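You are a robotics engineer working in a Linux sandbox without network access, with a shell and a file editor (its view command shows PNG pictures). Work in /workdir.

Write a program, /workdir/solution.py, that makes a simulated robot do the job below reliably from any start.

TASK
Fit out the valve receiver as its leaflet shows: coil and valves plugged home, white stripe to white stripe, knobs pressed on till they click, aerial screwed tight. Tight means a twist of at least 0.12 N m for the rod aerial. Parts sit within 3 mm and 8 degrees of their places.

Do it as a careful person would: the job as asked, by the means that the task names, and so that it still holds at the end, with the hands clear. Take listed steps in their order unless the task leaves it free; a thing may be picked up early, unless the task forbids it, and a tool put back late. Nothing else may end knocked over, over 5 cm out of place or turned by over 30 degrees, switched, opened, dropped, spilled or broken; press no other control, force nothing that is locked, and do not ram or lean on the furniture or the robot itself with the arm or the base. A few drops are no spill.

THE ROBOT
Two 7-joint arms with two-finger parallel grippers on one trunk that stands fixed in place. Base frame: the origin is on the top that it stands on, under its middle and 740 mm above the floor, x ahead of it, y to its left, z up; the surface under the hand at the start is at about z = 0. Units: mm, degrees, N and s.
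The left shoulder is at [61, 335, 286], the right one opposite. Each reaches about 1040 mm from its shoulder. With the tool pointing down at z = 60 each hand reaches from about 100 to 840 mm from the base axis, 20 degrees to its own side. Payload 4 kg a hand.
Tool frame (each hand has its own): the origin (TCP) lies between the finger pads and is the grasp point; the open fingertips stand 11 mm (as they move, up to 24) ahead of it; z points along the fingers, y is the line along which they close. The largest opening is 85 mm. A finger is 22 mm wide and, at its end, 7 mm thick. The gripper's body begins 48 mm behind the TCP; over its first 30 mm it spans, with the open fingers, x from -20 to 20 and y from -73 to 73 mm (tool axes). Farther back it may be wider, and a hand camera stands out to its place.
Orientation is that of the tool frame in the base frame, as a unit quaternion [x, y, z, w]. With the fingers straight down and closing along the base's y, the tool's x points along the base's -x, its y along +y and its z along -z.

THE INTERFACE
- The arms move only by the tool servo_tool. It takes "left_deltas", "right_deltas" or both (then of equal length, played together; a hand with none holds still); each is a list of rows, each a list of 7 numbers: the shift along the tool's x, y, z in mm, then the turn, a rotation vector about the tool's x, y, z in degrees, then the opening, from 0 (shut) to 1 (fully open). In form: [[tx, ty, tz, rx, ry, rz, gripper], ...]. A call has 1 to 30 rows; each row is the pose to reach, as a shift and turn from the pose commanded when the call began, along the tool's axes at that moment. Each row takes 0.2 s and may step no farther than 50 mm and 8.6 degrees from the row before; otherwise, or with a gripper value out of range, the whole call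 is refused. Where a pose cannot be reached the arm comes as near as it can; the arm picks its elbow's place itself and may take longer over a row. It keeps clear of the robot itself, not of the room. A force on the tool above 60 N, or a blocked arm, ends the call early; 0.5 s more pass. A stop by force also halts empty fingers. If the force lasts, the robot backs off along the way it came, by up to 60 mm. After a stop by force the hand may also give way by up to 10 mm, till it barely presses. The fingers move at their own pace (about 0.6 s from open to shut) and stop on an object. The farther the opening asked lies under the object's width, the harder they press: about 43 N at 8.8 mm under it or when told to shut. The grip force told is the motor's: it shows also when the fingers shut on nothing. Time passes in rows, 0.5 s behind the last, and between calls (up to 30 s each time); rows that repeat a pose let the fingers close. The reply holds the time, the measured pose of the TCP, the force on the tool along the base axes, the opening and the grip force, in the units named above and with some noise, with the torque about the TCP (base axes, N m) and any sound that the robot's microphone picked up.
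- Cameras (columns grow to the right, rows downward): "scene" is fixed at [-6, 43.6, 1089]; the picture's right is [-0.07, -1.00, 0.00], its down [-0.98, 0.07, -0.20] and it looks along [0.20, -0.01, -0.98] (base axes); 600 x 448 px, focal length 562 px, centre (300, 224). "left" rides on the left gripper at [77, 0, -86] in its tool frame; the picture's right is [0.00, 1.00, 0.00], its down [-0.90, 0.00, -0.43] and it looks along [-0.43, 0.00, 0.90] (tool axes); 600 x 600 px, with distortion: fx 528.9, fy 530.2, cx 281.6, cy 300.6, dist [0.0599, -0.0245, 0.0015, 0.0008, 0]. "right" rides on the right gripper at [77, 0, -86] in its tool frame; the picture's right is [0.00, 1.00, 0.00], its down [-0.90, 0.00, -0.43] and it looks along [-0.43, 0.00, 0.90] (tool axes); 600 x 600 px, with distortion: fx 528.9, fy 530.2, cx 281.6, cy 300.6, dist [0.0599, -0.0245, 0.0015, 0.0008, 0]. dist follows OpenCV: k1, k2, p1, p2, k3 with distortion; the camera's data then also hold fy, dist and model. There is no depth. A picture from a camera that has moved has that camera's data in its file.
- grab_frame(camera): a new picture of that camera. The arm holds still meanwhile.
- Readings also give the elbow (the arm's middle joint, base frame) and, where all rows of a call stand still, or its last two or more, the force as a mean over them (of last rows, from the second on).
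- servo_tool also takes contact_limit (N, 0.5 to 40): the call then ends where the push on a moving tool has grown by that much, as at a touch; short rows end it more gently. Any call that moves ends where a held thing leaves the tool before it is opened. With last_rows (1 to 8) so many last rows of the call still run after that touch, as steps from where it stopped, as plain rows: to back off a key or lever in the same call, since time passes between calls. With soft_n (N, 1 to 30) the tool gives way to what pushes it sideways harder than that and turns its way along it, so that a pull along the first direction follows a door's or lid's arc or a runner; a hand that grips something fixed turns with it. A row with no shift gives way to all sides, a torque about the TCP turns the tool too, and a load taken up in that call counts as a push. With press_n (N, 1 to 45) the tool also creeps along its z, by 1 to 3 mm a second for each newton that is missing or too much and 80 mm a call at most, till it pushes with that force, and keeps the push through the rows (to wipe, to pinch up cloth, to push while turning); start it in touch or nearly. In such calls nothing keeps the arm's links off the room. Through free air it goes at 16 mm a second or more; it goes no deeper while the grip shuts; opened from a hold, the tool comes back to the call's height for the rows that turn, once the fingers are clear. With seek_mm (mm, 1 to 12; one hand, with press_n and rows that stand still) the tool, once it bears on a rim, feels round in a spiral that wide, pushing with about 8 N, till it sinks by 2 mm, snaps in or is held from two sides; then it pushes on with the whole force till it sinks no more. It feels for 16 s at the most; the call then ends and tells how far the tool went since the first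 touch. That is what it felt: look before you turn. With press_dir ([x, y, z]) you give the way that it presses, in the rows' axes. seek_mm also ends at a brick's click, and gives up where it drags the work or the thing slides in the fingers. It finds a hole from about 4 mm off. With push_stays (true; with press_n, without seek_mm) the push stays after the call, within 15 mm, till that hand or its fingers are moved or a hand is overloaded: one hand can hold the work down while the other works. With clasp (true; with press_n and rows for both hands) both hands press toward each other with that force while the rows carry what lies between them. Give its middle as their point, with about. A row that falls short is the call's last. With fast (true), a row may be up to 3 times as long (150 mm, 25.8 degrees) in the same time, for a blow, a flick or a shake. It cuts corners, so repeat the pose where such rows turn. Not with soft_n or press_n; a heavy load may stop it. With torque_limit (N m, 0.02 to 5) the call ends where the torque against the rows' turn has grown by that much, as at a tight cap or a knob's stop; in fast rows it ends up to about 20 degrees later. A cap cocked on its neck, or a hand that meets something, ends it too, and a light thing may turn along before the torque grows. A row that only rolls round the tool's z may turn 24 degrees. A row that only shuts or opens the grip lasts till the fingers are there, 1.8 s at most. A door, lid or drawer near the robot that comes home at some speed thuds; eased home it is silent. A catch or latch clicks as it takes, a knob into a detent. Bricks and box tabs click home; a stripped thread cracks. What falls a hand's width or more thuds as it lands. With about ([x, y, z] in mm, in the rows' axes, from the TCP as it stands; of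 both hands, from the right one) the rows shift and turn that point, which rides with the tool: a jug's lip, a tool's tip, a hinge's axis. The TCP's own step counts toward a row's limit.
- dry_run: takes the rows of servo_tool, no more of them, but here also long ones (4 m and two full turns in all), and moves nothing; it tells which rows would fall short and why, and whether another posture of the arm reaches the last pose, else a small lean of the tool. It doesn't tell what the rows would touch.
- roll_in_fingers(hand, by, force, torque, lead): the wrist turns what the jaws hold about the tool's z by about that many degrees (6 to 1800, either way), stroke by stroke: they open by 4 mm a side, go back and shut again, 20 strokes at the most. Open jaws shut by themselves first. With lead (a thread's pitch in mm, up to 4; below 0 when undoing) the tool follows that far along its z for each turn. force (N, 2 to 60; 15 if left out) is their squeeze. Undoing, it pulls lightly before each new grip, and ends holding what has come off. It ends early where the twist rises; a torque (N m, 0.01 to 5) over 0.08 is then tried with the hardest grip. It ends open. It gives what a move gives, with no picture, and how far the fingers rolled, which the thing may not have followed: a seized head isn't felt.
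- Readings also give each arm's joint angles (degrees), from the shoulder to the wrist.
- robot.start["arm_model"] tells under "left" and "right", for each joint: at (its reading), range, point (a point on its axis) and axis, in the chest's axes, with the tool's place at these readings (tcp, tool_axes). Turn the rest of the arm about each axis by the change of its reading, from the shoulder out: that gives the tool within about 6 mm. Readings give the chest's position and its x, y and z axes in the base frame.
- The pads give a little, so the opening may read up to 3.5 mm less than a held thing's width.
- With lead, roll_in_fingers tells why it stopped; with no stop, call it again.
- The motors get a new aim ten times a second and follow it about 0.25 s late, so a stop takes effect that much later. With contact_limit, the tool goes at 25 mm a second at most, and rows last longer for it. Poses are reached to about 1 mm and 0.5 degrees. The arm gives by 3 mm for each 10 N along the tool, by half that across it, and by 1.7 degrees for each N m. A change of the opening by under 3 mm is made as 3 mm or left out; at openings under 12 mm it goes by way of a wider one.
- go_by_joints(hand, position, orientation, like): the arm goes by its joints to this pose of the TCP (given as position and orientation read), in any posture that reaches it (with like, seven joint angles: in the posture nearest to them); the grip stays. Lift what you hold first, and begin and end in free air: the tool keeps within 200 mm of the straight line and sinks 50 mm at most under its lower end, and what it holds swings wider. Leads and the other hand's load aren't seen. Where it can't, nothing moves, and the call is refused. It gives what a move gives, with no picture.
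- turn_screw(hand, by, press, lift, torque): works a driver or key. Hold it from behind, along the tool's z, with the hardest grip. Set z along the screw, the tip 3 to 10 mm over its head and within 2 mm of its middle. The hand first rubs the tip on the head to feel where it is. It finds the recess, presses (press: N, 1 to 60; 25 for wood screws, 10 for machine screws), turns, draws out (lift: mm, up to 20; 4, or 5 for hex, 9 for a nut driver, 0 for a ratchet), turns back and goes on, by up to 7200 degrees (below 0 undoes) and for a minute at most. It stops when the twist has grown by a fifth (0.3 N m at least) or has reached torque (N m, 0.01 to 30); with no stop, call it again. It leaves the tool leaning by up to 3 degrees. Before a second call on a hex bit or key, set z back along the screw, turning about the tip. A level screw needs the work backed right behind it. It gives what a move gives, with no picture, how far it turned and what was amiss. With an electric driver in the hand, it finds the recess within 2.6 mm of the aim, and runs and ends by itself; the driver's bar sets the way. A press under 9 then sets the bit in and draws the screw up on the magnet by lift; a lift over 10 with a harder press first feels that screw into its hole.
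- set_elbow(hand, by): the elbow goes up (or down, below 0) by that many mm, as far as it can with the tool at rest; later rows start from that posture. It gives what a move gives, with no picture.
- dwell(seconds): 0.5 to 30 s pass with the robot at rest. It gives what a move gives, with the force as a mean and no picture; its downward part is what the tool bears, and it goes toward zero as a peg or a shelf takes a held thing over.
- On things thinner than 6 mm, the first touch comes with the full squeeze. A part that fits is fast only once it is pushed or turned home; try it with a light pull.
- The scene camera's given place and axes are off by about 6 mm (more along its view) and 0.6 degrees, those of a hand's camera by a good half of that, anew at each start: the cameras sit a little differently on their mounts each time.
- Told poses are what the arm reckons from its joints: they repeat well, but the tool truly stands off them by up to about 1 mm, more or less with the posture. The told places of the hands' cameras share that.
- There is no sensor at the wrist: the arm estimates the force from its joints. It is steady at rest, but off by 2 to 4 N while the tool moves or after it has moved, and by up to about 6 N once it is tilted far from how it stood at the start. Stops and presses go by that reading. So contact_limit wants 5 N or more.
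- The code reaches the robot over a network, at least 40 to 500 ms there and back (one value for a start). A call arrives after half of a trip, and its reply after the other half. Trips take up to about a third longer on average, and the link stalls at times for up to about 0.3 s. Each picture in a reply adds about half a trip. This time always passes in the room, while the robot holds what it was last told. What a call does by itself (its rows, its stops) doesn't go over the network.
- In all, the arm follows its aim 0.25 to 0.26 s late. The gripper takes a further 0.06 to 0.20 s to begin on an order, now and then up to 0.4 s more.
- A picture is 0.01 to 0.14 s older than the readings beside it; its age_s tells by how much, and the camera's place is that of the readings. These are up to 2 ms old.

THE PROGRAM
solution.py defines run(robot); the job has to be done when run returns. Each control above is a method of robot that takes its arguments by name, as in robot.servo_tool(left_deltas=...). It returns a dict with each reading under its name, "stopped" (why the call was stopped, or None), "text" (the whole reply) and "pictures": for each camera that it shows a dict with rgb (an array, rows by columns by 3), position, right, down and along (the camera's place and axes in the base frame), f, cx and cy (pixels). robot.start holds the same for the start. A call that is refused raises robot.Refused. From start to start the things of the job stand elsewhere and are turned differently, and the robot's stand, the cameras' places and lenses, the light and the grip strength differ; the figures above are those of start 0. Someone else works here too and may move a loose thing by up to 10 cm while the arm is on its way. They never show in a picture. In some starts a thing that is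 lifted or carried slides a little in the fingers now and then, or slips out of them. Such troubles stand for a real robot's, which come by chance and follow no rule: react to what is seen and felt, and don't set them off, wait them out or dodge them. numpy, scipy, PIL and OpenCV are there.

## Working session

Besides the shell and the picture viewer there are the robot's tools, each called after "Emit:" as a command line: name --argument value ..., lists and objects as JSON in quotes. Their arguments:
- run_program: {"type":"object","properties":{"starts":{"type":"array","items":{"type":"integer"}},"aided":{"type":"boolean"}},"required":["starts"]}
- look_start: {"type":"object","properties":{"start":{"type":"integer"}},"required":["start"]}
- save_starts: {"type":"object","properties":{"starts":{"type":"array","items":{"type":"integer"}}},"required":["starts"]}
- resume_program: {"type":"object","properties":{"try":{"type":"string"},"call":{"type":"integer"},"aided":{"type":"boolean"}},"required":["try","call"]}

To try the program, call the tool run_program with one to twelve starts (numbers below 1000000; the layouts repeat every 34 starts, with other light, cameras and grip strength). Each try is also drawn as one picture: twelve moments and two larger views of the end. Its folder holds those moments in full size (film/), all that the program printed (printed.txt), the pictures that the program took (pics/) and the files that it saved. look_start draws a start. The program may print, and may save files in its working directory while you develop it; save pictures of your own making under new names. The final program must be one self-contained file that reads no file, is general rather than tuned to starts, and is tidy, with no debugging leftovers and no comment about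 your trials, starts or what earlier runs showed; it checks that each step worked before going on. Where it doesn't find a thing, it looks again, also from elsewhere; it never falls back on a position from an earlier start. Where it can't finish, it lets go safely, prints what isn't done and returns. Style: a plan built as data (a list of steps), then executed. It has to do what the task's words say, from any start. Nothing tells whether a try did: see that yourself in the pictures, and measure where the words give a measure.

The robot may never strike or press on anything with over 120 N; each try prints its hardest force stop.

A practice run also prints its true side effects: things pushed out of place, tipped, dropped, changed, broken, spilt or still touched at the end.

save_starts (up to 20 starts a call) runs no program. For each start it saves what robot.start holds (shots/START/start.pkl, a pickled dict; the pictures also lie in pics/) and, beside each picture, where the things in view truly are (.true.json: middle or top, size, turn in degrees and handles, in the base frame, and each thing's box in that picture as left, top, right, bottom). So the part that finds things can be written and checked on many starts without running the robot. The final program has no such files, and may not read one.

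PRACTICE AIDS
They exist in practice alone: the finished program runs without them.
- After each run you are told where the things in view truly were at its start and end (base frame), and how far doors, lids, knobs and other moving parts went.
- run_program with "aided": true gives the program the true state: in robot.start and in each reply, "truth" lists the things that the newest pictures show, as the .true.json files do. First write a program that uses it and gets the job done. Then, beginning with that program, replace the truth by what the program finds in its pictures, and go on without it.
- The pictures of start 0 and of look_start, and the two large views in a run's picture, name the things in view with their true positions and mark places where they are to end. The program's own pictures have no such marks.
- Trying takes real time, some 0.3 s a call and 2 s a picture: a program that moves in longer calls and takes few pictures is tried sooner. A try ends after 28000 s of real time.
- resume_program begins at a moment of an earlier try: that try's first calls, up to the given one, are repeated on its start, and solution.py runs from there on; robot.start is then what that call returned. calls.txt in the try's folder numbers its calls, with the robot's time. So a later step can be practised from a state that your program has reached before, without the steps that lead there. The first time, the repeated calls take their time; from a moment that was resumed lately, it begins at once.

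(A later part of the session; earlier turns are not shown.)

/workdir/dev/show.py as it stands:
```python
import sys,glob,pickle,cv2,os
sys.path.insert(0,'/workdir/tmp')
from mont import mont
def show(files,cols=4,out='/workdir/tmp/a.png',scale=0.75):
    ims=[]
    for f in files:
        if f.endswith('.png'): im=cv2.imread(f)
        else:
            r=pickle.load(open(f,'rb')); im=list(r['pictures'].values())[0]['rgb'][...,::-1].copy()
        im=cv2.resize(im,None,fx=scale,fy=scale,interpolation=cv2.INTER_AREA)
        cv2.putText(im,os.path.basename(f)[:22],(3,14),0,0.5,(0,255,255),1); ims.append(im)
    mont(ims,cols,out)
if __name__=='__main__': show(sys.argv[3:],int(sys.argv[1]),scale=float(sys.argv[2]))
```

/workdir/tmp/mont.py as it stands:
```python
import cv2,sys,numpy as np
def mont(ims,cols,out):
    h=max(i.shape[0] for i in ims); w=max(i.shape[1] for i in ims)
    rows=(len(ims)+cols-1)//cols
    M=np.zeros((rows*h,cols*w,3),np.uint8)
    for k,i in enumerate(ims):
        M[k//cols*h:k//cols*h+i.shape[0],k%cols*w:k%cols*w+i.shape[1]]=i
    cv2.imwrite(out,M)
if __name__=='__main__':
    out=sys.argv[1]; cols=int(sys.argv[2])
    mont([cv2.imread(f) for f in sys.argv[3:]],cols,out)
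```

Emit:
run_program --starts '[4]' --aided true

```text
start 4: the program ran to its end; ended at 56 s after 32 calls; force stops 0; side effects: none; picture: runs/010_start4/film.png
truly, at the start (base frame, mm): receiver cabinet middle [328.0, -68.0, 49.0], turned -93.0 degrees; green coil middle [442.0, -110.0, 25.0], turned 3.0 degrees; red valve middle [206.0, 26.0, 24.0], turned -160.0 degrees; gold valve middle [230.0, -374.0, 24.0], turned 89.0 degrees; silver valve middle [455.0, 211.0, 26.0], turned 45.0 degrees; clear valve middle [331.0, 300.0, 26.0], turned 28.0 degrees; small cream knob middle [416.0, 266.0, 19.0], turned -67.0 degrees; large orange knob middle [393.0, -395.0, 19.0], turned 22.0 degrees; rod aerial middle [224.0, -307.0, 88.0], turned 87.0 degrees; valve receiver leaflet middle [639.0, -85.0, 133.0], turned -87.0 degrees; beige work board middle [318.0, -68.0, 17.0], turned -93.0 degrees
truly, at the end (base frame, mm): receiver cabinet middle [328.0, -68.0, 49.0], turned -93.0 degrees; green coil middle [442.0, -110.0, 25.0], turned 3.0 degrees; red valve middle [206.0, 26.0, 24.0], turned -160.0 degrees; gold valve middle [230.0, -374.0, 24.0], turned 89.0 degrees; silver valve middle [455.0, 211.0, 26.0], turned 45.0 degrees; clear valve middle [331.0, 300.0, 26.0], turned 28.0 degrees; small cream knob middle [416.0, 266.0, 19.0], turned -67.0 degrees; large orange knob middle [393.0, -395.0, 19.0], turned 22.0 degrees; rod aerial middle [224.0, -307.0, 88.0], turned 87.0 degrees; beige work board middle [318.0, -68.0, 17.0], turned -93.0 degrees; valve receiver leaflet middle [639.0, -85.0, 133.0], turned -87.0 degrees
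plan [ 15.2   0.2   0.  107.7   0.   72.  -15.2]
go left [350. 250. 300.] err [ 0.1  0.3 -0.3] [0.1 0.  0.3] J [8.5, 0.5, -6.9, 107.4, 0.2, 72.1, -15.2] F [1.3, 0.2, 1.5] w 85.1 0.0 t 9.2 
plan [-21.4  31.1   0.   47.2  -0.  101.7  21.4]
go right [ 550. -520.  400.] err [ 0.1 -0.2  0. ] [ 0.  -0.1 -0.2] J [-20.7, 31.3, 1.5, 46.9, -0.8, 101.9, 22.0] F [1.6, 1.6, 1.3] w 85.1 0.0 t 16.1 
plan [ 75.5  55.1   0.   29.3   0.   95.7 -55.5]
go left [ 224. -307.  248.] err [ 0.2 -0.2  0.2] [ 0.2 -0.2  0. ] J [75.2, 55.4, -0.7, 28.6, 0.5, 96.2, -55.6] F [1.4, 0.6, 2.9] w 85.1 0.1 t 20.5 
raw left [ 224.1 -307.   248.2] err [0. 0. 0.] [0. 0. 0.] J [75.2, 55.4, -0.7, 28.6, 0.5, 96.2, -55.6] F [1.4, 0.4, 2.8] w 30.4 0.0 t 21.9 
   | ["left joints allow a turn about the tool's z of: [60.0, -120.0]"]
mv left [ 224. -307.  188.] err [ 0.5 -0.2  0.1] [0.  0.2 0. ] J [60.2, 65.2, -64.8, 39.2, 55.7, 94.5, -75.2] F [0.7, 0.1, 2.1] w 30.4 0.1 t 25.1 
mv left [ 224. -307.  128.] err [  0.1   0.2 -56.9] [0.  0.1 0. ] J [60.2, 65.4, -64.5, 39.5, 55.5, 94.2, -75.3] F [1.1, 0.2, 2.6] w 30.4 0.1 t 26.0 
raw left [ 223.9 -307.2  184.7] err [0. 0. 0.] [0. 0. 0.] J [60.2, 65.4, -64.5, 39.5, 55.5, 94.1, -75.3] F [1.1, 0.2, 2.7] w 0.0 33.7 t 27.4 
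   | ["left joints allow a turn about the tool's z of: [250.0, -10.0]"]
mv left [ 224. -307.  148.] err [  0.2  -0.2 -27.1] [0.  0.1 0. ] J [58.6, 74.3, -92.2, 40.7, 81.4, 103.3, -80.4] F [-0.6, -0.2, 2.6] w 0.0 33.8 t 29.9 
mv left [ 224. -307.  228.] err [-0.  -0.1  0.4] [0.  0.1 0. ] J [61.8, 70.4, -93.4, 32.5, 82.1, 108.2, -76.1] F [0.6, 0.8, 1.5] w 0.0 34.0 t 30.9 
plan [ 66.9  38.6   0.   66.7   0.   74.7 -46.9]
plan [-19.2  21.6   0.  115.1 -25.6  72.8 -30. ]
      rel [ -0.48  -0.45 113.66] [0.3, -0.3, 1.2] [0.03, 0.16, 0.01] -47.5 0.0 41.9 []
      rel [9.7000e-01 5.0000e-02 1.0126e+02] [0.9, -0.3, 2.1] [0.01, 0.15, 0.02] -47.5 0.0 44.2 []
      rel [ 0.76  0.14 96.36] [0.2, -0.2, 3.6] [0.04, 0.07, 0.02] -47.5 0.0 45.6 []
      rel [ 0.86  0.14 96.46] [0.3, -0.2, 3.6] [0.05, 0.08, 0.01] -47.5 0.0 47.9 ['fingers rolled: 0.0', 'strokes: 0']
      rel [ 0.86  0.14 96.46] [0.2, -0.3, 3.5] [0.05, 0.07, 0.01] -47.5 0.0 50.1 ['fingers rolled: 0.0', 'strokes: 0']
      rel [ 0.86  0.14 96.46] [0.3, -0.3, 3.5] [0.06, 0.08, 0.01] -47.5 0.0 52.4 ['fingers rolled: 0.0', 'strokes: 0']
      rel [ 0.86  0.14 96.46] [0.3, -0.3, 3.5] [0.05, 0.09, 0.01] -47.5 0.0 54.6 ['fingers rolled: 0.0', 'strokes: 0']
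```

```bash
cd /workdir; grep -v '^plan' runs/010_start4/printed.txt | cut -c1-260 | head -10;  python3 dev/show.py 4 0.7 runs/010_start4/snap*
```

```text
go left [350. 250. 300.] err [ 0.1  0.3 -0.3] [0.1 0.  0.3] J [8.5, 0.5, -6.9, 107.4, 0.2, 72.1, -15.2] F [1.3, 0.2, 1.5] w 85.1 0.0 t 9.2 
go right [ 550. -520.  400.] err [ 0.1 -0.2  0. ] [ 0.  -0.1 -0.2] J [-20.7, 31.3, 1.5, 46.9, -0.8, 101.9, 22.0] F [1.6, 1.6, 1.3] w 85.1 0.0 t 16.1 
go left [ 224. -307.  248.] err [ 0.2 -0.2  0.2] [ 0.2 -0.2  0. ] J [75.2, 55.4, -0.7, 28.6, 0.5, 96.2, -55.6] F [1.4, 0.6, 2.9] w 85.1 0.1 t 20.5 
raw left [ 224.1 -307.   248.2] err [0. 0. 0.] [0. 0. 0.] J [75.2, 55.4, -0.7, 28.6, 0.5, 96.2, -55.6] F [1.4, 0.4, 2.8] w 30.4 0.0 t 21.9 
   | ["left joints allow a turn about the tool's z of: [60.0, -120.0]"]
mv left [ 224. -307.  188.] err [ 0.5 -0.2  0.1] [0.  0.2 0. ] J [60.2, 65.2, -64.8, 39.2, 55.7, 94.5, -75.2] F [0.7, 0.1, 2.1] w 30.4 0.1 t 25.1 
mv left [ 224. -307.  128.] err [  0.1   0.2 -56.9] [0.  0.1 0. ] J [60.2, 65.4, -64.5, 39.5, 55.5, 94.2, -75.3] F [1.1, 0.2, 2.6] w 30.4 0.1 t 26.0 
raw left [ 223.9 -307.2  184.7] err [0. 0. 0.] [0. 0. 0.] J [60.2, 65.4, -64.5, 39.5, 55.5, 94.1, -75.3] F [1.1, 0.2, 2.7] w 0.0 33.7 t 27.4 
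   | ["left joints allow a turn about the tool's z of: [250.0, -10.0]"]
mv left [ 224. -307.  148.] err [  0.2  -0.2 -27.1] [0.  0.1 0. ] J [58.6, 74.3, -92.2, 40.7, 81.4, 103.3, -80.4] F [-0.6, -0.2, 2.6] w 0.0 33.8 t 29.9 
```

View /workdir/tmp/a.png

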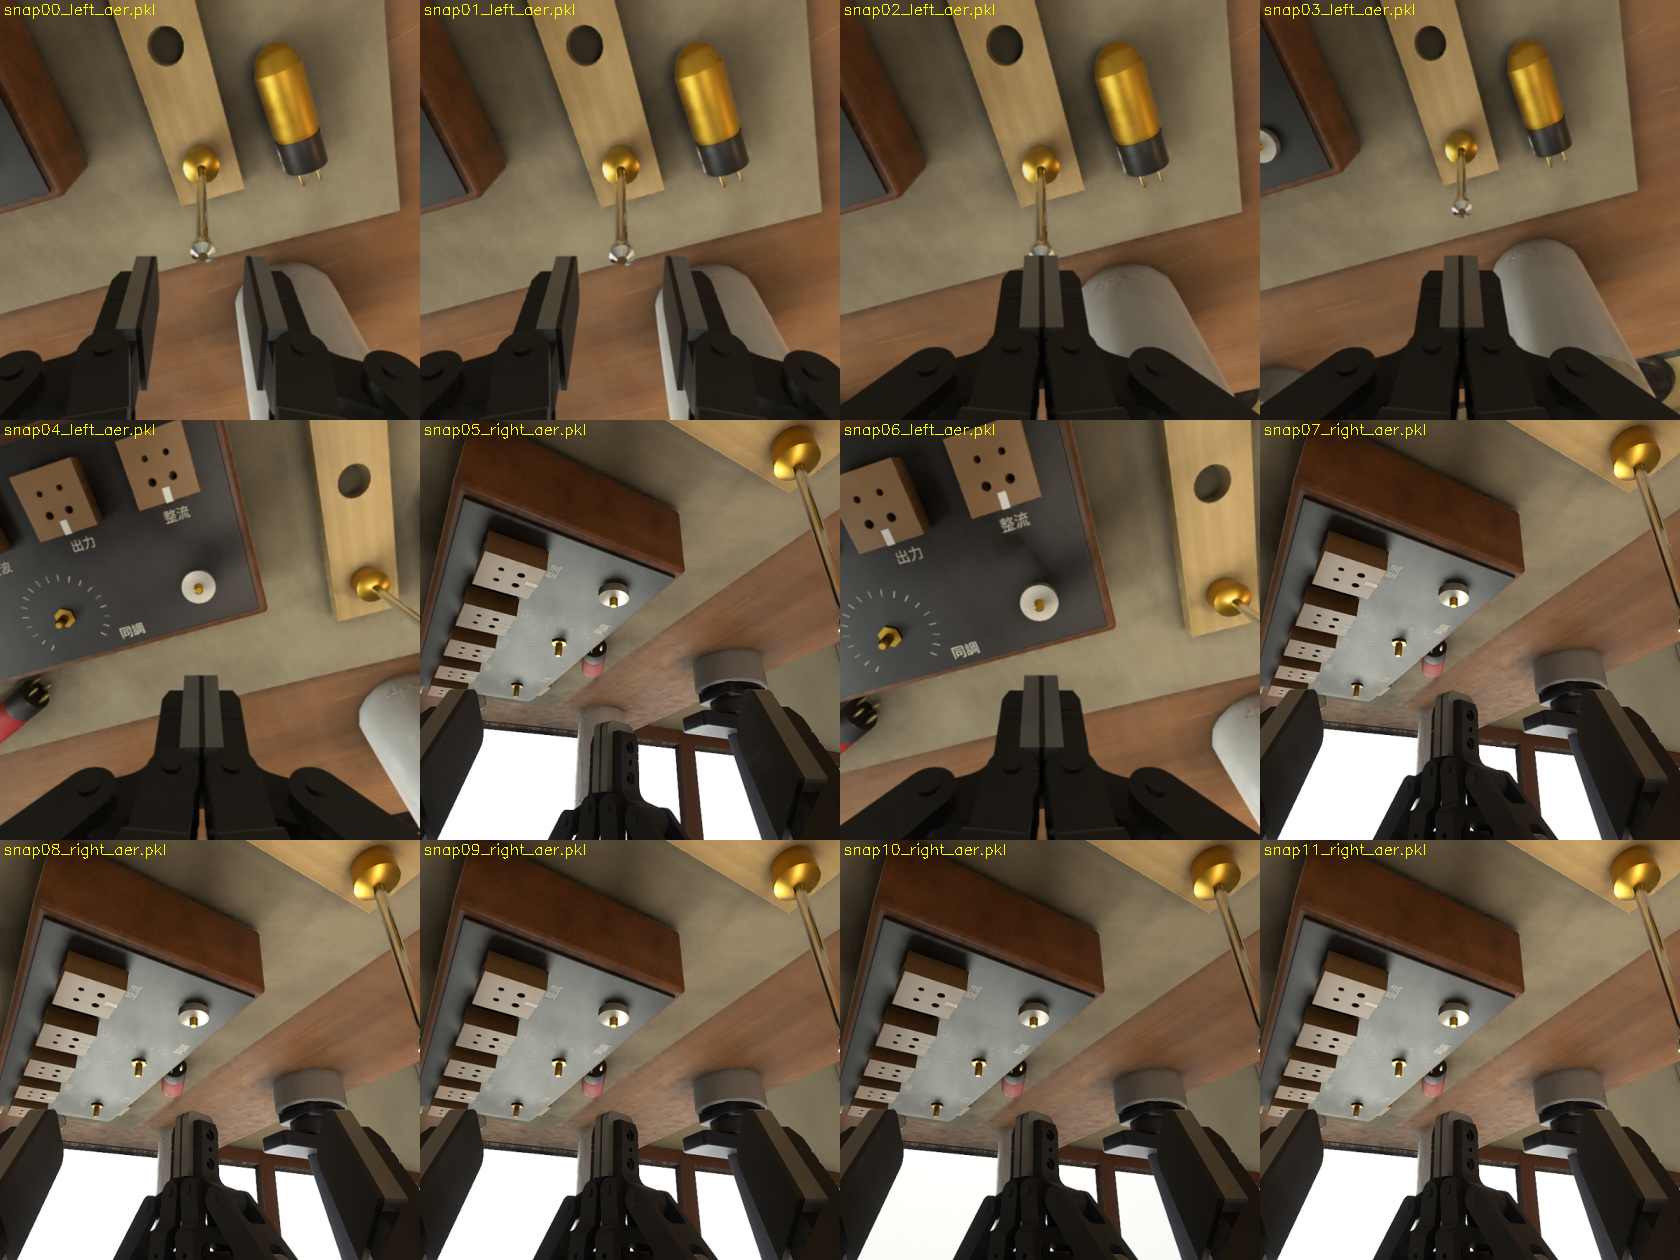

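```bash
cd /workdir && ls -la . dev tmp runs | head -120 && cat dev/kin.py && cat dev/s1_core.py
```

```text
.:
total 40
drwxr-xr-x  8 agent agent 4096 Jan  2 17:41 .
drwxr-xr-x 22 root  root  4096 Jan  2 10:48 ..
drwxr-xr-x  2 agent agent 4096 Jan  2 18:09 dev
drwxr-xr-x  2 agent agent 4096 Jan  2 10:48 pics
drwxr-xr-x 10 agent agent 4096 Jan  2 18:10 runs
drwxr-xr-x 36 agent agent 4096 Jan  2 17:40 shots
-rw-r--r--  1 agent agent 8081 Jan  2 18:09 solution.py
drwxr-xr-x  3 agent agent 4096 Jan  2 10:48 start0
drwxr-xr-x  2 agent agent 4096 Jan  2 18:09 tmp

dev:
total 84
drwxr-xr-x 2 agent agent 4096 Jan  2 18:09 .
drwxr-xr-x 8 agent agent 4096 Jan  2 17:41 ..
-rw-r--r-- 1 agent agent 1540 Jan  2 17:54 ba.py
-rw-r--r-- 1 agent agent 1647 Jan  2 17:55 ba2.py
-rw-r--r-- 1 agent agent 1965 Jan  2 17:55 ba3.py
-rw-r--r-- 1 agent agent 2432 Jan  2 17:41 base.py
-rw-r--r-- 1 agent agent 1467 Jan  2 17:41 e1.py
-rw-r--r-- 1 agent agent 1564 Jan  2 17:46 e2.py
-rw-r--r-- 1 agent agent 1648 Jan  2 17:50 e3.py
-rw-r--r-- 1 agent agent 1362 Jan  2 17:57 e4.py
-rw-r--r-- 1 agent agent 1643 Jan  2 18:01 e5.py
-rw-r--r-- 1 agent agent 3737 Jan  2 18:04 e6.py
-rw-r--r-- 1 agent agent 2038 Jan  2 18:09 e7.py
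-rw-r--r-- 1 agent agent 7638 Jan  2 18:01 fit.py
-rw-r--r-- 1 agent agent  781 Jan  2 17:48 geo.py
-rw-r--r-- 1 agent agent 6043 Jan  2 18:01 kin.py
-rw-r--r-- 1 agent agent 1334 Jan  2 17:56 prof.py
-rw-r--r-- 1 agent agent 2016 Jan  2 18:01 s1_core.py
-rw-r--r-- 1 agent agent  618 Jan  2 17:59 show.py

runs:
total 40
drwxr-xr-x 10 agent agent 4096 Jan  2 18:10 .
drwxr-xr-x  8 agent agent 4096 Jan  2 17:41 ..
drwxr-xr-x  3 agent agent 4096 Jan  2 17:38 002_start1
drwxr-xr-x  4 agent agent 4096 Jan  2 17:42 004_start4
drwxr-xr-x  4 agent agent 4096 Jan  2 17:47 005_start4
drwxr-xr-x  4 agent agent 4096 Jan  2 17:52 006_start4
drwxr-xr-x  4 agent agent 4096 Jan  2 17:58 007_start4
drwxr-xr-x  4 agent agent 4096 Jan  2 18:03 008_start4
drwxr-xr-x  4 agent agent 4096 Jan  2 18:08 009_start4
drwxr-xr-x  4 agent agent 4096 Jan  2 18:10 010_start4

tmp:
total 17240
drwxr-xr-x 2 agent agent    4096 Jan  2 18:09 .
drwxr-xr-x 8 agent agent    4096 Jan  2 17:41 ..
-rw-r--r-- 1 agent agent 2539120 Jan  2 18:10 a.png
-rw-r--r-- 1 agent agent 2308449 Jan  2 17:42 b.png
-rw-r--r-- 1 agent agent 1846578 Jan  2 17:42 c.png
-rw-r--r-- 1 agent agent     619 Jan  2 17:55 cal4.pkl
-rw-r--r-- 1 agent agent 3851750 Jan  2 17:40 m0.png
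-rw-r--r-- 1 agent agent 3832716 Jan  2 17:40 m1.png
-rw-r--r-- 1 agent agent 3237306 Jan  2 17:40 m2.png
-rw-r--r-- 1 agent agent     446 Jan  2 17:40 mont.py
-rw-r--r-- 1 agent agent     697 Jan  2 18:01 t1.py
-rw-r--r-- 1 agent agent    1106 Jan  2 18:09 t2.py
-rw-r--r-- 1 agent agent     680 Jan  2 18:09 t3.py
import math, pickle, time
import numpy as np, cv2
from scipy.spatial.transform import Rotation as Rot

def unit(v):
    v=np.asarray(v,float); return v/np.linalg.norm(v)
def axes(z,x):
    z=unit(z); x=np.asarray(x,float); x=unit(x-z*(x@z)); return np.column_stack([x,np.cross(z,x),z])
def pose(p=(0,0,0),R=np.eye(3)):
    T=np.eye(4); T[:3,:3]=R; T[:3,3]=p; return T
def shift(x=0,y=0,z=0): return pose((x,y,z))
def turn(x=0,y=0,z=0): return pose(R=cv2.Rodrigues(np.radians([x,y,z]).astype(float))[0])
def inv(T): return pose(-T[:3,:3].T@T[:3,3],T[:3,:3].T)
def rotvec(R): return Rot.from_matrix(R[:3,:3]).as_rotvec(degrees=True)
def down(p,yaw=0.):
    a=math.radians(yaw); return pose(p,axes([0,0,-1],[math.cos(a),math.sin(a),0]))
CAM=pose([77.,0,-86],axes([-0.43,0,0.903],[0,1,0]))
class Chain:
    def __init__(s,m,chest):
        s.at=np.array(m['at']); s.lim=np.array(m['range']); s.pt=np.array(m['point'])+chest
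        s.ax=np.array([unit(a) for a in m['axis']])
        s.T0=pose(np.array(m['tcp'])+chest,Rot.from_matrix(np.array(m['tool_axes']).T).as_matrix())
    def fk(s,q):
        R=np.eye(3); t=np.zeros(3); P=[];A=[]
        for p,a,d in zip(s.pt,s.ax,np.radians(q-s.at)):
            P.append(R@p+t); A.append(R@a)
            r=cv2.Rodrigues(a*d)[0]
            t=t+R@(p-r@p); R=R@r
        return pose(t,R)@s.T0,np.array(P),np.array(A)
    def ik(s,T,q,free=(0,1,3,4,5,6),n=40):
        q=np.array(q,float); free=list(free)
        for _ in range(n):
            F,P,A=s.fk(q)
            e=np.r_[(T[:3,3]-F[:3,3])/300,np.radians(rotvec(T[:3,:3]@F[:3,:3].T))]
            if np.abs(e).max()<1e-4: return q
            J=np.vstack([np.cross(A,F[:3,3]-P).T/300,A.T])[:,free]
            d=J.T@np.linalg.solve(J@J.T+1e-4*np.eye(6),e)
            q[free]+=np.degrees(d*min(1,0.4/np.abs(d).max()))
        return None
    def solve(s,T,j3=0):
        w=(T@[0,0,-310,1])[:3]-s.pt[1]
        q=np.array([math.degrees(math.atan2(w[1],w[0]))*s.ax[0][2],20,j3,100,0,60,0.])
        F=s.fk(q)[0]
        q[6]=0
        best=None
        for j7 in (0,120,-120):
            q[6]=j7; r=s.ik(T,q)
            if r is not None:
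                r=(r+180)%360-180
                return r
class Bot:
    def __init__(s,robot):
        s.r=robot; s.last=robot.start; s.n=0
        s.model=robot.start.get('arm_model') or {'left': {'at': [3.54, 12.06, -22.97, 86.71, 4.73, 82.16, 153.28], 'range': [[-175.0, 175.0], [-126.0, 126.0], [-175.0, 175.0], [2.0, 145.0], [-175.0, 175.0], [-117.0, 117.0], [-175.0, 175.0]], 'point': [[60.0, 330.0, -128.3], [60.3, 335.4, 0.0], [104.6, 339.0, 205.8], [145.7, 330.6, 412.0], [327.4, 232.1, 384.2], [421.0, 184.8, 369.8], [421.0, 184.6, 202.4]], 'axis': [[0.0, 0.0, -1.0], [0.0618, 0.9981, 0.0], [0.2085, -0.0129, 0.9779], [0.4378, 0.8954, -0.0815], [0.8851, -0.4451, -0.136], [0.4493, 0.8934, 0.0001], [0.0005, -0.0001, -1.0]], 'slides': [False, False, False, False, False, False, False], 'tcp': [421.1, 184.6, 60.3], 'tool_axes': [[-1.0, -0.0003, -0.0005], [-0.0003, 1.0, -0.0001], [0.0005, -0.0001, -1.0]]}, 'right': {'at': [-7.34, 18.15, -44.35, 83.11, 12.6, 83.86, 143.11], 'range': [[-175.0, 175.0], [-126.0, 126.0], [-175.0, 175.0], [2.0, 145.0], [-175.0, 175.0], [-117.0, 117.0], [-175.0, 175.0]], 'point': [[60.0, -330.0, -128.3], [59.3, -335.3, 0.0], [123.5, -350.0, 199.9], [184.9, -353.3, 401.2], [347.0, -223.8, 380.3], [431.0, -160.4, 368.9], [430.8, -160.1, 201.5]], 'axis': [[0.0, 0.0, 1.0], [0.1278, 0.9918, 0.0], [-0.309, 0.0398, -0.9502], [-0.5674, 0.7941, 0.2178], [-0.7948, -0.5973, 0.1072], [-0.6007, 0.7995, 0.0009], [0.0007, -0.0006, 1.0]], 'slides': [False, False, False, False, False, False, False], 'tcp': [430.7, -160.0, 59.4], 'tool_axes': [[-1.0, -0.0005, 0.0007], [-0.0005, 1.0, 0.0006], [-0.0007, 0.0006, -1.0]]}}
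        if 'left_position' not in s.last: s.last=robot.dwell(seconds=0.5)
        s.ch={h:Chain(s.model[h],np.array(s.last['chest position'])) for h in('left','right')}
        s.grip={h:min(1,s.last[h+'_grip_width']/85) for h in('left','right')}
    def T(s,h): return pose(s.last[h+'_position'],Rot.from_quat(s.last[h+'_orientation']).as_matrix())
    def q(s,h): return np.array(s.last[h+'_joint angles'])
    def rep(s,h,T,tag):
        E=inv(T)@s.T(h)
        print(tag,h,np.round(T[:3,3],1),'err',np.round(E[:3,3],1),np.round(rotvec(E),1),'J',s.last[h+'_joint angles'],'F',s.last[h+'_force'],'w',s.last[h+'_grip_width'],s.last[h+'_gripper_force'],'t',s.last['t'],s.last['stopped'] or '')
    def go(s,h,T,j3=0):
        q=s.ch[h].solve(T,j3)
        print('plan',None if q is None else np.round(q,1))
        if q is None: return
        try:
            s.last=s.r.go_by_joints(hand=h,position=[float(v) for v in T[:3,3]],orientation=[float(v) for v in Rot.from_matrix(T[:3,:3]).as_quat()],like=[float(v) for v in q])
        except s.r.Refused as e:
            print('REFUSED',e); return
        s.rep(h,T,'go'); return s.last
    def rows(s,h,T,g,step=45,ang=8):
        D=inv(s.T(h))@T; d=D[:3,3]; w=rotvec(D)
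        n=max(1,math.ceil(np.linalg.norm(d)/step),math.ceil(np.linalg.norm(w)/ang))
        return [[float(v) for v in (*(d*k/n),*(w*k/n),g)] for k in range(1,n+1)]
    def move(s,h,T,g=None,step=45,ang=8,hold=0,**kw):
        if g is None: g=s.grip[h]
        rows=s.rows(h,T,g,step,ang); rows+=[rows[-1]]*hold
        s.last=s.r.servo_tool(**{h+'_deltas':rows},**kw); s.grip[h]=g
        s.rep(h,T,'mv'); return s.last
    def raw(s,h,rows,**kw):
        s.last=s.r.servo_tool(**{h+'_deltas':[[float(v) for v in r] for r in rows]},**kw); s.grip[h]=rows[-1][6]
        s.rep(h,s.T(h),'raw'); s.extra(); return s.last
    def extra(s):
        print('   |',[l for l in s.last['text'].split('\n') if not l.startswith(('left_','right_','chest','t:'))])
    def jaw(s,h,w): return s.raw(h,[[0,0,0,0,0,0,w/85]])
    def snap(s,c,tag=''):
        r=s.r.grab_frame(camera=c); r["state"]={k:v for k,v in s.last.items() if k not in ("pictures","text")}
        pickle.dump(r,open(f'snap{s.n:02d}_{c}_{tag}.pkl','wb')); s.n+=1
        return r
import copy
import itertools
import math
from dataclasses import dataclass

import cv2
import numpy as np
from scipy.optimize import least_squares
from scipy.spatial.transform import Rotation


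# ---------------------------------------------------------------------------------------------
# Poses (4 x 4 matrices, mm and degrees)
# ---------------------------------------------------------------------------------------------

UP = np.array([0.0, 0.0, 1.0])


def unit(v):
    v = np.asarray(v, float)
    return v / np.maximum(np.linalg.norm(v, axis=-1, keepdims=True), 1e-9)


def pose(place=(0, 0, 0), rotation=np.eye(3)):
    result = np.eye(4)
    result[:3, :3], result[:3, 3] = rotation, place
    return result


def frame(place, z, x):
    """The pose at a place with the given z axis, its x axis as near to x as can be."""
    z = unit(z)
    x = unit(np.asarray(x, float) - z * np.dot(x, z))
    return pose(place, np.column_stack([x, np.cross(z, x), z]))


def shift(x=0.0, y=0.0, z=0.0):
    return pose((x, y, z))


def turn(x=0.0, y=0.0, z=0.0):
    return pose(rotation=cv2.Rodrigues(np.radians([float(x), float(y), float(z)]))[0])


def nudge(six):
    return shift(*six[:3]) @ turn(*six[3:6])


def inverse(t):
    return pose(-t[:3, :3].T @ t[:3, 3], t[:3, :3].T)


def apply(t, points):
    return np.asarray(points, float) @ t[:3, :3].T + t[:3, 3]


def rotation_vector(t):
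    return np.degrees(cv2.Rodrigues(np.ascontiguousarray(t[:3, :3]))[0].ravel())


def apart(a, b):
    """Distance and angle between two poses."""
    step = inverse(a) @ b
    return np.linalg.norm(step[:3, 3]), np.linalg.norm(rotation_vector(step))


def angle_between(a, b):
    return math.degrees(math.acos(np.clip(np.dot(unit(a), unit(b)), -1, 1)))


def heading(degrees):
    return np.array([math.cos(math.radians(degrees)), math.sin(math.radians(degrees)), 0.0])


def wrap(degrees):
    return (degrees + 180.0) % 360.0 - 180.0


def pointing_down(place, yaw=0.0):
    return frame(place, -UP, heading(yaw))
```

```bash
cd /workdir && cat dev/fit.py && cat dev/ba3.py && cat dev/e7.py
```

```text
import sys,glob; sys.path.insert(0,'/workdir/dev'); sys.path.insert(0,'/workdir/tmp')
from s1_core import *
import pickle
from mont import mont
np.set_printoptions(suppress=True,precision=2,linewidth=170)
BASE=[(0,0,0),(0,13.8,1),(0.8,14.5,0),(24,14.5,1)]
PROF={
'coil':BASE[:3]+[(23,14.5,0),(23,15.2,0),(28,15.2,1),(28.1,16,0),(63.9,16,0),(64,15.2,1),(69,15.2,0),(69,18,1),(73,18,1),(73,0,0)],
'red':BASE+[(27,15,0),(70,15,0),(80,10,0),(84,0,0)],
'silver':BASE+[(38,17.5,0),(54,18,0),(64,15.5,0),(74,11,0),(88,11,0),(92,8,0),(94,0,0)],
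'clear':BASE+[(72,21,0),(94,15,0),(102,0,0)]}
PROF['gold']=PROF['red']
PINS=[(-6,-6,2.0),(6,-6,2.0),(-6,6,1.55),(6,6,1.55)]
class View:
    def __init__(self, picture, mount=np.eye(4)):
        self.rgb = picture["rgb"].astype(np.float32)
        self.told = frame(picture["position"], picture["along"], picture["right"])
        self.pose = self.told @ mount
        self.focal = np.array([picture["f"], picture.get("fy", picture["f"])])
        self.centre = np.array([picture["cx"], picture["cy"]])
        self.dist = np.array(picture.get("dist", np.zeros(5)), float)
    def within(self, other):
        view = copy.copy(self); view.pose = inverse(other) @ self.pose
        return view
    def pixels(self, local):
        k1, k2, p1, p2, k3 = self.dist
        flat = np.clip(local[..., :2] / np.maximum(local[..., 2:], 1e-3), -1.2, 1.2)
        x, y = flat[..., 0], flat[..., 1]
        r2 = x * x + y * y
        radial = 1 + r2 * (k1 + r2 * (k2 + r2 * k3))
        bent = np.stack([x * radial + 2 * p1 * x * y + p2 * (r2 + 2 * x * x),
                         y * radial + 2 * p2 * x * y + p1 * (r2 + 2 * y * y)], -1)
        return bent * self.focal + self.centre
    def project(self, points):
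        return self.pixels(apply(inverse(self.pose), points))
    def inside(self, uv, margin=3):
        return ((uv >= margin) & (uv < np.array(self.rgb.shape[1::-1]) - margin)).all(-1)
    def sample(self, uv):
        grid = uv.reshape(uv.shape[0], -1, 2).astype(np.float32)
        return cv2.remap(self.rgb, grid, None, cv2.INTER_LINEAR, borderMode=cv2.BORDER_REPLICATE).reshape(*uv.shape[:-1], 3)

def outline(profile, eye, keyed=False, top=1e9, gap=2.0):
    prof=np.array(profile,float); s,r,marked=prof.T
    rho,phi=math.hypot(*eye[:2]),math.atan2(eye[1],eye[0])
    along=unit(np.diff(prof[:,:2],axis=0)); nr,nz=along[:,0],-along[:,1]
    P,D=[],[]
    for i in range(len(along)):
        if abs(nr[i])>0.2:
            c=(r[i]-nz[i]*(eye[2]-s[i])/nr[i])/rho
            n=int(np.hypot(s[i+1]-s[i],r[i+1]-r[i])/gap)
            if abs(c)<1 and n:
                k=(np.arange(n)+.5)/n
                for a in (phi+math.acos(c),phi-math.acos(c)):
                    A=np.array([r[i]*math.cos(a),r[i]*math.sin(a),s[i]]);B=np.array([r[i+1]*math.cos(a),r[i+1]*math.sin(a),s[i+1]])
                    P.append(A+k[:,None]*(B-A)); D.append(np.tile(unit(B-A),(n,1)))
        if i and r[i]>0:
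            a=np.arange(0,2*np.pi,gap/r[i]); out=rho*np.cos(a-phi)-r[i]
            f0,f1=(nr[j]*out+nz[j]*(eye[2]-s[i])>0 for j in(i-1,i))
            a=a[(f0|f1) if marked[i] else (f0!=f1)]
            P.append(np.c_[r[i]*np.cos(a),r[i]*np.sin(a),s[i]+0*a]); D.append(np.c_[-np.sin(a),np.cos(a),0*a])
    if keyed:
        for x,y,q in PINS:
            side=unit([-(eye[1]-y),eye[0]-x,0])
            for sg in(-1,1):
                z=np.arange(-8.,-1,1.5); P.append([x,y,0]+sg*q*side+z[:,None]*UP); D.append(np.tile(UP,(len(z),1)))
        if -eye[1]>0.45*rho+15:
            for sg in(-1,1):
                z=np.arange(4.,21,1.); P.append([sg*2,-15,0]+z[:,None]*UP); D.append(np.tile(UP,(len(z),1)))
    P,D=np.vstack(P),np.vstack(D)
    Q=P[:,None]+unit(eye-P)[:,None]*np.array([1.5,3,5,8,12,17,23,30,40,55,70])[:,None]
    hid=(np.hypot(Q[...,0],Q[...,1])<np.interp(Q[...,2],s+1e-6*np.arange(len(s)),r,left=0,right=0)-0.25).any(1)
    ok=~hid&(P[:,2]<top)
    return P[ok],D[ok]

def edges(view,uv,normal,reach):
    k=np.arange(-reach-2,reach+3.)
    side=normal[:,::-1]*[1,-1]
    line=view.sample(uv[:,None,None]+k[:,None,None]*normal[:,None,None]+np.array([-1.5,0,1.5])[:,None]*side[:,None,None]).mean(2)
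    g=np.linalg.norm(line[:,2:]-line[:,:-2],axis=2)
    a,b,c=g[:,:-2],g[:,1:-1],g[:,2:]
    peak=(b>=a)&(b>c)
    at=k[2:-2]+0.5*(a-c)/np.minimum(a-2*b+c,-1e-6)*peak
    rel=b/(line[:,2:-2].mean(2)+40)
    return at,peak*rel**2/(rel**2+0.12**2)

def fit(profile,T,views,slack,keyed=False,top=1e9,loose=0.0,blur=(3.,1.5,0.7,0.3),mid=12):
    """slack: prior sigma (6) about the point mid on the axis; loose: sigma of common camera shift"""
    T0=T@shift(z=mid); x=np.zeros(9); sig=np.r_[slack,[loose]*3]+1e-4
    for b in blur:
        sets=[]
        cur=T0@nudge(x)@shift(z=-mid)
        for v in views:
            C=v.pose@shift(*x[6:])
            P,D=outline(profile,(inverse(cur)@C)[:3,3],keyed,top)
            M=inverse(C)@cur; uv=v.pixels(apply(M,P)); t=unit(v.pixels(apply(M,P+0.2*D))-uv); n=t[:,::-1]*[1,-1]
            ok=v.inside(uv)
            if ok.sum()<5: continue
            scale=v.focal[0]/np.median(apply(M,P)[:,2]); s=max(0.9,b*scale)
            sets.append((v,P[ok],uv[ok],n[ok],s,scale,*edges(v,uv[ok],n[ok],int(2.5*s)+1)))
        def offsets(x):
            cur=T0@nudge(x)@shift(z=-mid)
            return [((v.pixels(apply(inverse(v.pose@shift(*x[6:]))@cur,P))-uv)*n).sum(1) for v,P,uv,n,*_ in sets]
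        d0=np.concatenate(offsets(x)); J=np.column_stack([(np.concatenate(offsets(x+0.05*e))-d0)/0.05 for e in np.eye(9)])
        cut=np.cumsum([len(q[1]) for q in sets])[:-1]; x0=x.copy()
        for it in range(8):
            W=[];E=[];S=[]
            for (v,P,uv,n,s,scale,at,st),d in zip(sets,np.split(d0+J@(x-x0),cut)):
                w=st*np.exp(-0.5*((at-d[:,None])/s)**2); tot=w.sum(1)
                E.append((w*at).sum(1)/(tot+1e-9)-d); W.append(tot/(tot+0.3)/s**2/4); S.append(w.max(1))
            W,E=np.concatenate(W),np.concatenate(E)
            x+=np.linalg.solve(J.T@(W[:,None]*J)+np.diag(sig**-2),J.T@(W*E)-x/sig**2)
    return T0@nudge(x)@shift(z=-mid),x[6:],[s.mean() for s in S]
def stripe(T,views,off):
    a=np.arange(0,360,1.); z=np.arange(5,20,2.)
    P=np.stack(np.broadcast_arrays(14.9*np.cos(np.radians(a))[:,None],14.9*np.sin(np.radians(a))[:,None],z),-1)
    tot=np.zeros(360);cnt=np.zeros(360)
    for v in views:
        M=inverse(v.pose@shift(*off))@T; eye=inverse(M)[:3,3]
        I=np.log(np.median(v.sample(v.pixels(apply(M,P))).min(2),1)+15)
        f=np.minimum(np.roll(I,4),np.roll(I,-4))-np.maximum(np.roll(I,13),np.roll(I,-13))
        w=np.clip((unit(eye[:2]-P[:,0,:2])*unit(P[:,0,:2])).sum(1)-0.35,0,None)
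        tot+=w*f;cnt+=w
    f=tot/(cnt+0.05); k=f.argmax(); d=wrap(a-k); near=(abs(d)<8)&(f>f[k]*.5)
    return k+d[near].mean(),f[k],f[abs(d)>20].max()
def draw(profile,T,v,off=(0,0,0),keyed=False,size=450,half=None,mid=35):
    C=v.pose@shift(*off); P,D=outline(profile,(inverse(T)@C)[:3,3],keyed); M=inverse(C)@T; uv=v.pixels(apply(M,P))
    c=v.pixels(apply(M,[0,0,mid])); h=half or 62*v.focal[0]/apply(M,[0,0,mid])[2]; s=size/2/h
    im=cv2.warpAffine(v.rgb[...,::-1].astype(np.uint8),np.array([[s,0,size/2-s*c[0]],[0,s,size/2-s*c[1]]]),(size,size),flags=cv2.INTER_CUBIC)
    for u in (uv-c)*s+size/2: cv2.circle(im,(int(u[0]*8),int(u[1]*8)),6,(0,255,0),-1,cv2.LINE_AA,3)
    return im
def snap(f,E=None):
    r=pickle.load(open(glob.glob(f)[0],'rb')); c=list(r['pictures'])[0]
    v=View(r['pictures'][c],E[c] if E else np.eye(4)); s=r.get('state')
    if s: v.hand={h:pose(s[h+'_position'],Rotation.from_quat(s[h+'_orientation']).as_matrix()) for h in('left','right')}
    return v
import sys; sys.path.insert(0,'dev')
from ba import *
np.set_printoptions(suppress=True,precision=2,linewidth=150)
C,E=pickle.load(open('tmp/cal4.pkl','rb'))
def tr(T,X): return X@T[:3,:3].T+T[:3,3]
M=np.array([[x+a,33+b,0] for x in(-124,-62,0,62,124) for a in(-6,6) for b in(-6,6)],float)
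V=load('runs/006_start4/snap*cal.pkl')+load('runs/004_start4/snap*cab.pkl')
for p in V:
    T=camT(p)@E[p['cam']]; H=holes(p); uv=project(p,T,tr(C,M))
    d=np.linalg.norm(uv[:,None]-H[None,:,:2],axis=2); ok=d.min(1)<4
    r=least_squares(lambda x:np.r_[(project(p,T@vec2T(np.r_[x,0,0,0]),tr(C,M[ok]))-H[d.argmin(1)[ok],:2]).ravel(),x*0.3],np.zeros(3))
    p['T']=T@vec2T(np.r_[r.x,0,0,0])
def ortho(p,z,x0,x1,y0,y1,s):
    X,Y=np.meshgrid(np.arange(x0,x1,1/s),np.arange(y1,y0,-1/s))
    uv=project(p,p['T'],tr(C,np.c_[X.ravel(),Y.ravel(),z+0*X.ravel()])).reshape(*X.shape,2).astype(np.float32)
    return cv2.remap(p['rgb'][...,::-1],uv[...,0],uv[...,1],cv2.INTER_CUBIC)
if __name__=='__main__':
    # plane sweep on features
    for name,box in (('text',(-140,140,-2,10)),('ticks',(-10,60,-70,0)),('edge',(-50,50,-80,-66)),('disc',(110,140,-45,-15))):
        sc=[]
        for z in np.arange(-24,0,0.5):
            I=np.array([ortho(p,z,*box,2)[...,1].astype(float) for p in V[:12]]); I=np.array([cv2.GaussianBlur(i,(0,0),.7)-cv2.GaussianBlur(i,(0,0),3) for i in I])
            sc.append((np.median(I,0)**2).mean())
        print(name,np.arange(-24,0,0.5)[np.argmax(sc)])
    z=-16
    im=np.median([ortho(p,z,-175,175,-85,85,5) for p in V[:12]+V[24:]],0).astype(np.uint8)
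    for x in range(-170,171,10): cv2.line(im,((x+175)*5,0),((x+175)*5,10),(0,255,255)); cv2.putText(im,str(x),((x+175)*5-12,22),0,0.35,(0,255,255))
    for y in range(-80,81,10): cv2.line(im,(0,(85-y)*5),(10,(85-y)*5),(0,255,255)); cv2.putText(im,str(y),(12,(85-y)*5+4),0,0.35,(0,255,255))
    im2=ortho(V[26],0,-90,90,10,60,9.7)
    cv2.imwrite('tmp/a.png',np.vstack([im[:,:1746],im2[:,:1746]]))
C=np.array([[-0.05942468088707357, 0.9982325037965645, 0.0007587262426632265, 328.79682481769106], [-0.9982314919480672, -0.05942581307105387, 0.0015688288562458982, -68.52887065603532], [0.0016111438810672521, -0.0006641572750450167, 0.9999984815541013, 88.01303684212722], [0.0, 0.0, 0.0, 1.0]])

IN=np.array([[0.15130746418652033, -0.9884690089405461, 0.005921962980212642, -0.38672648069279036], [-0.9883952094692419, -0.15137226715127317, -0.01270222955772504, 0.7180381117552699], [0.013452181224560496, -0.003931297696401951, -0.9999017870364688, 66.08377435863954], [0.0, 0.0, 0.0, 1.0]])
def look(t,d,dist,up):
    d=unit(d); Cm=pose(np.array(t)-d*dist,axes(d,np.cross(-np.array(up),d))); return Cm@inv(CAM)

def run(robot):
    b=Bot(robot)
    b.go('left',down([350,250,300],0))
    b.go('right',down([550,-520,400],0))
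    h='left'
    P=down([224,-307,128],-20)
    b.go(h,P@shift(z=-120)); b.jaw(h,30); b.move(h,P@shift(z=-60)); b.snap(h,'aer')
    b.move(h,P,step=15,hold=1); b.snap(h,'aer'); b.jaw(h,0); b.snap(h,'aer')
    b.move(h,P@shift(z=-20),step=5);b.move(h,P@shift(z=-100)); b.snap(h,'aer')
    S=C@shift(125,-41,-9)
    def rel(): 
        E=inv(S)@b.T(h); print('      rel',np.round(E[:3,3],2),b.last[h+'_force'],b.last[h+'_ft_torque'],b.last[h+'_joint angles'][6],b.last[h+'_grip_width'],b.last['t'],[l[:400] for l in b.last['text'].split('\n') if not l.startswith(('left','right','chest','t:','stopped'))])
    b.rep=lambda *a:None; b.extra=lambda:None
    G=down(S[:3,3]+[0,0,103],-20)
    b.go(h,shift(z=40)@G); b.snap(h,'aer')
    b.go('right',look(S[:3,3]+[0,0,25],[-0.5,1,-0.6],250,[0,0,-1]))
    b.move(h,shift(z=12)@G,hold=1);b.move(h,shift(z=11)@G,hold=1); rel(); b.snap('right','aer');b.snap(h,'aer')
    b.move(h,shift(z=-2)@G,step=2,contact_limit=5); rel()
    b.raw(h,[[0,0,0,0,0,0,0]]*4,press_n=6); rel(); b.snap('right','aer')
    for k in range(4):
        b.last=robot.roll_in_fingers(hand=h,by=360,force=30,torque=0.17,lead=1.0); rel(); b.snap('right','aer')
    b.move(h,shift(z=60)@G,g=0.3)
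```

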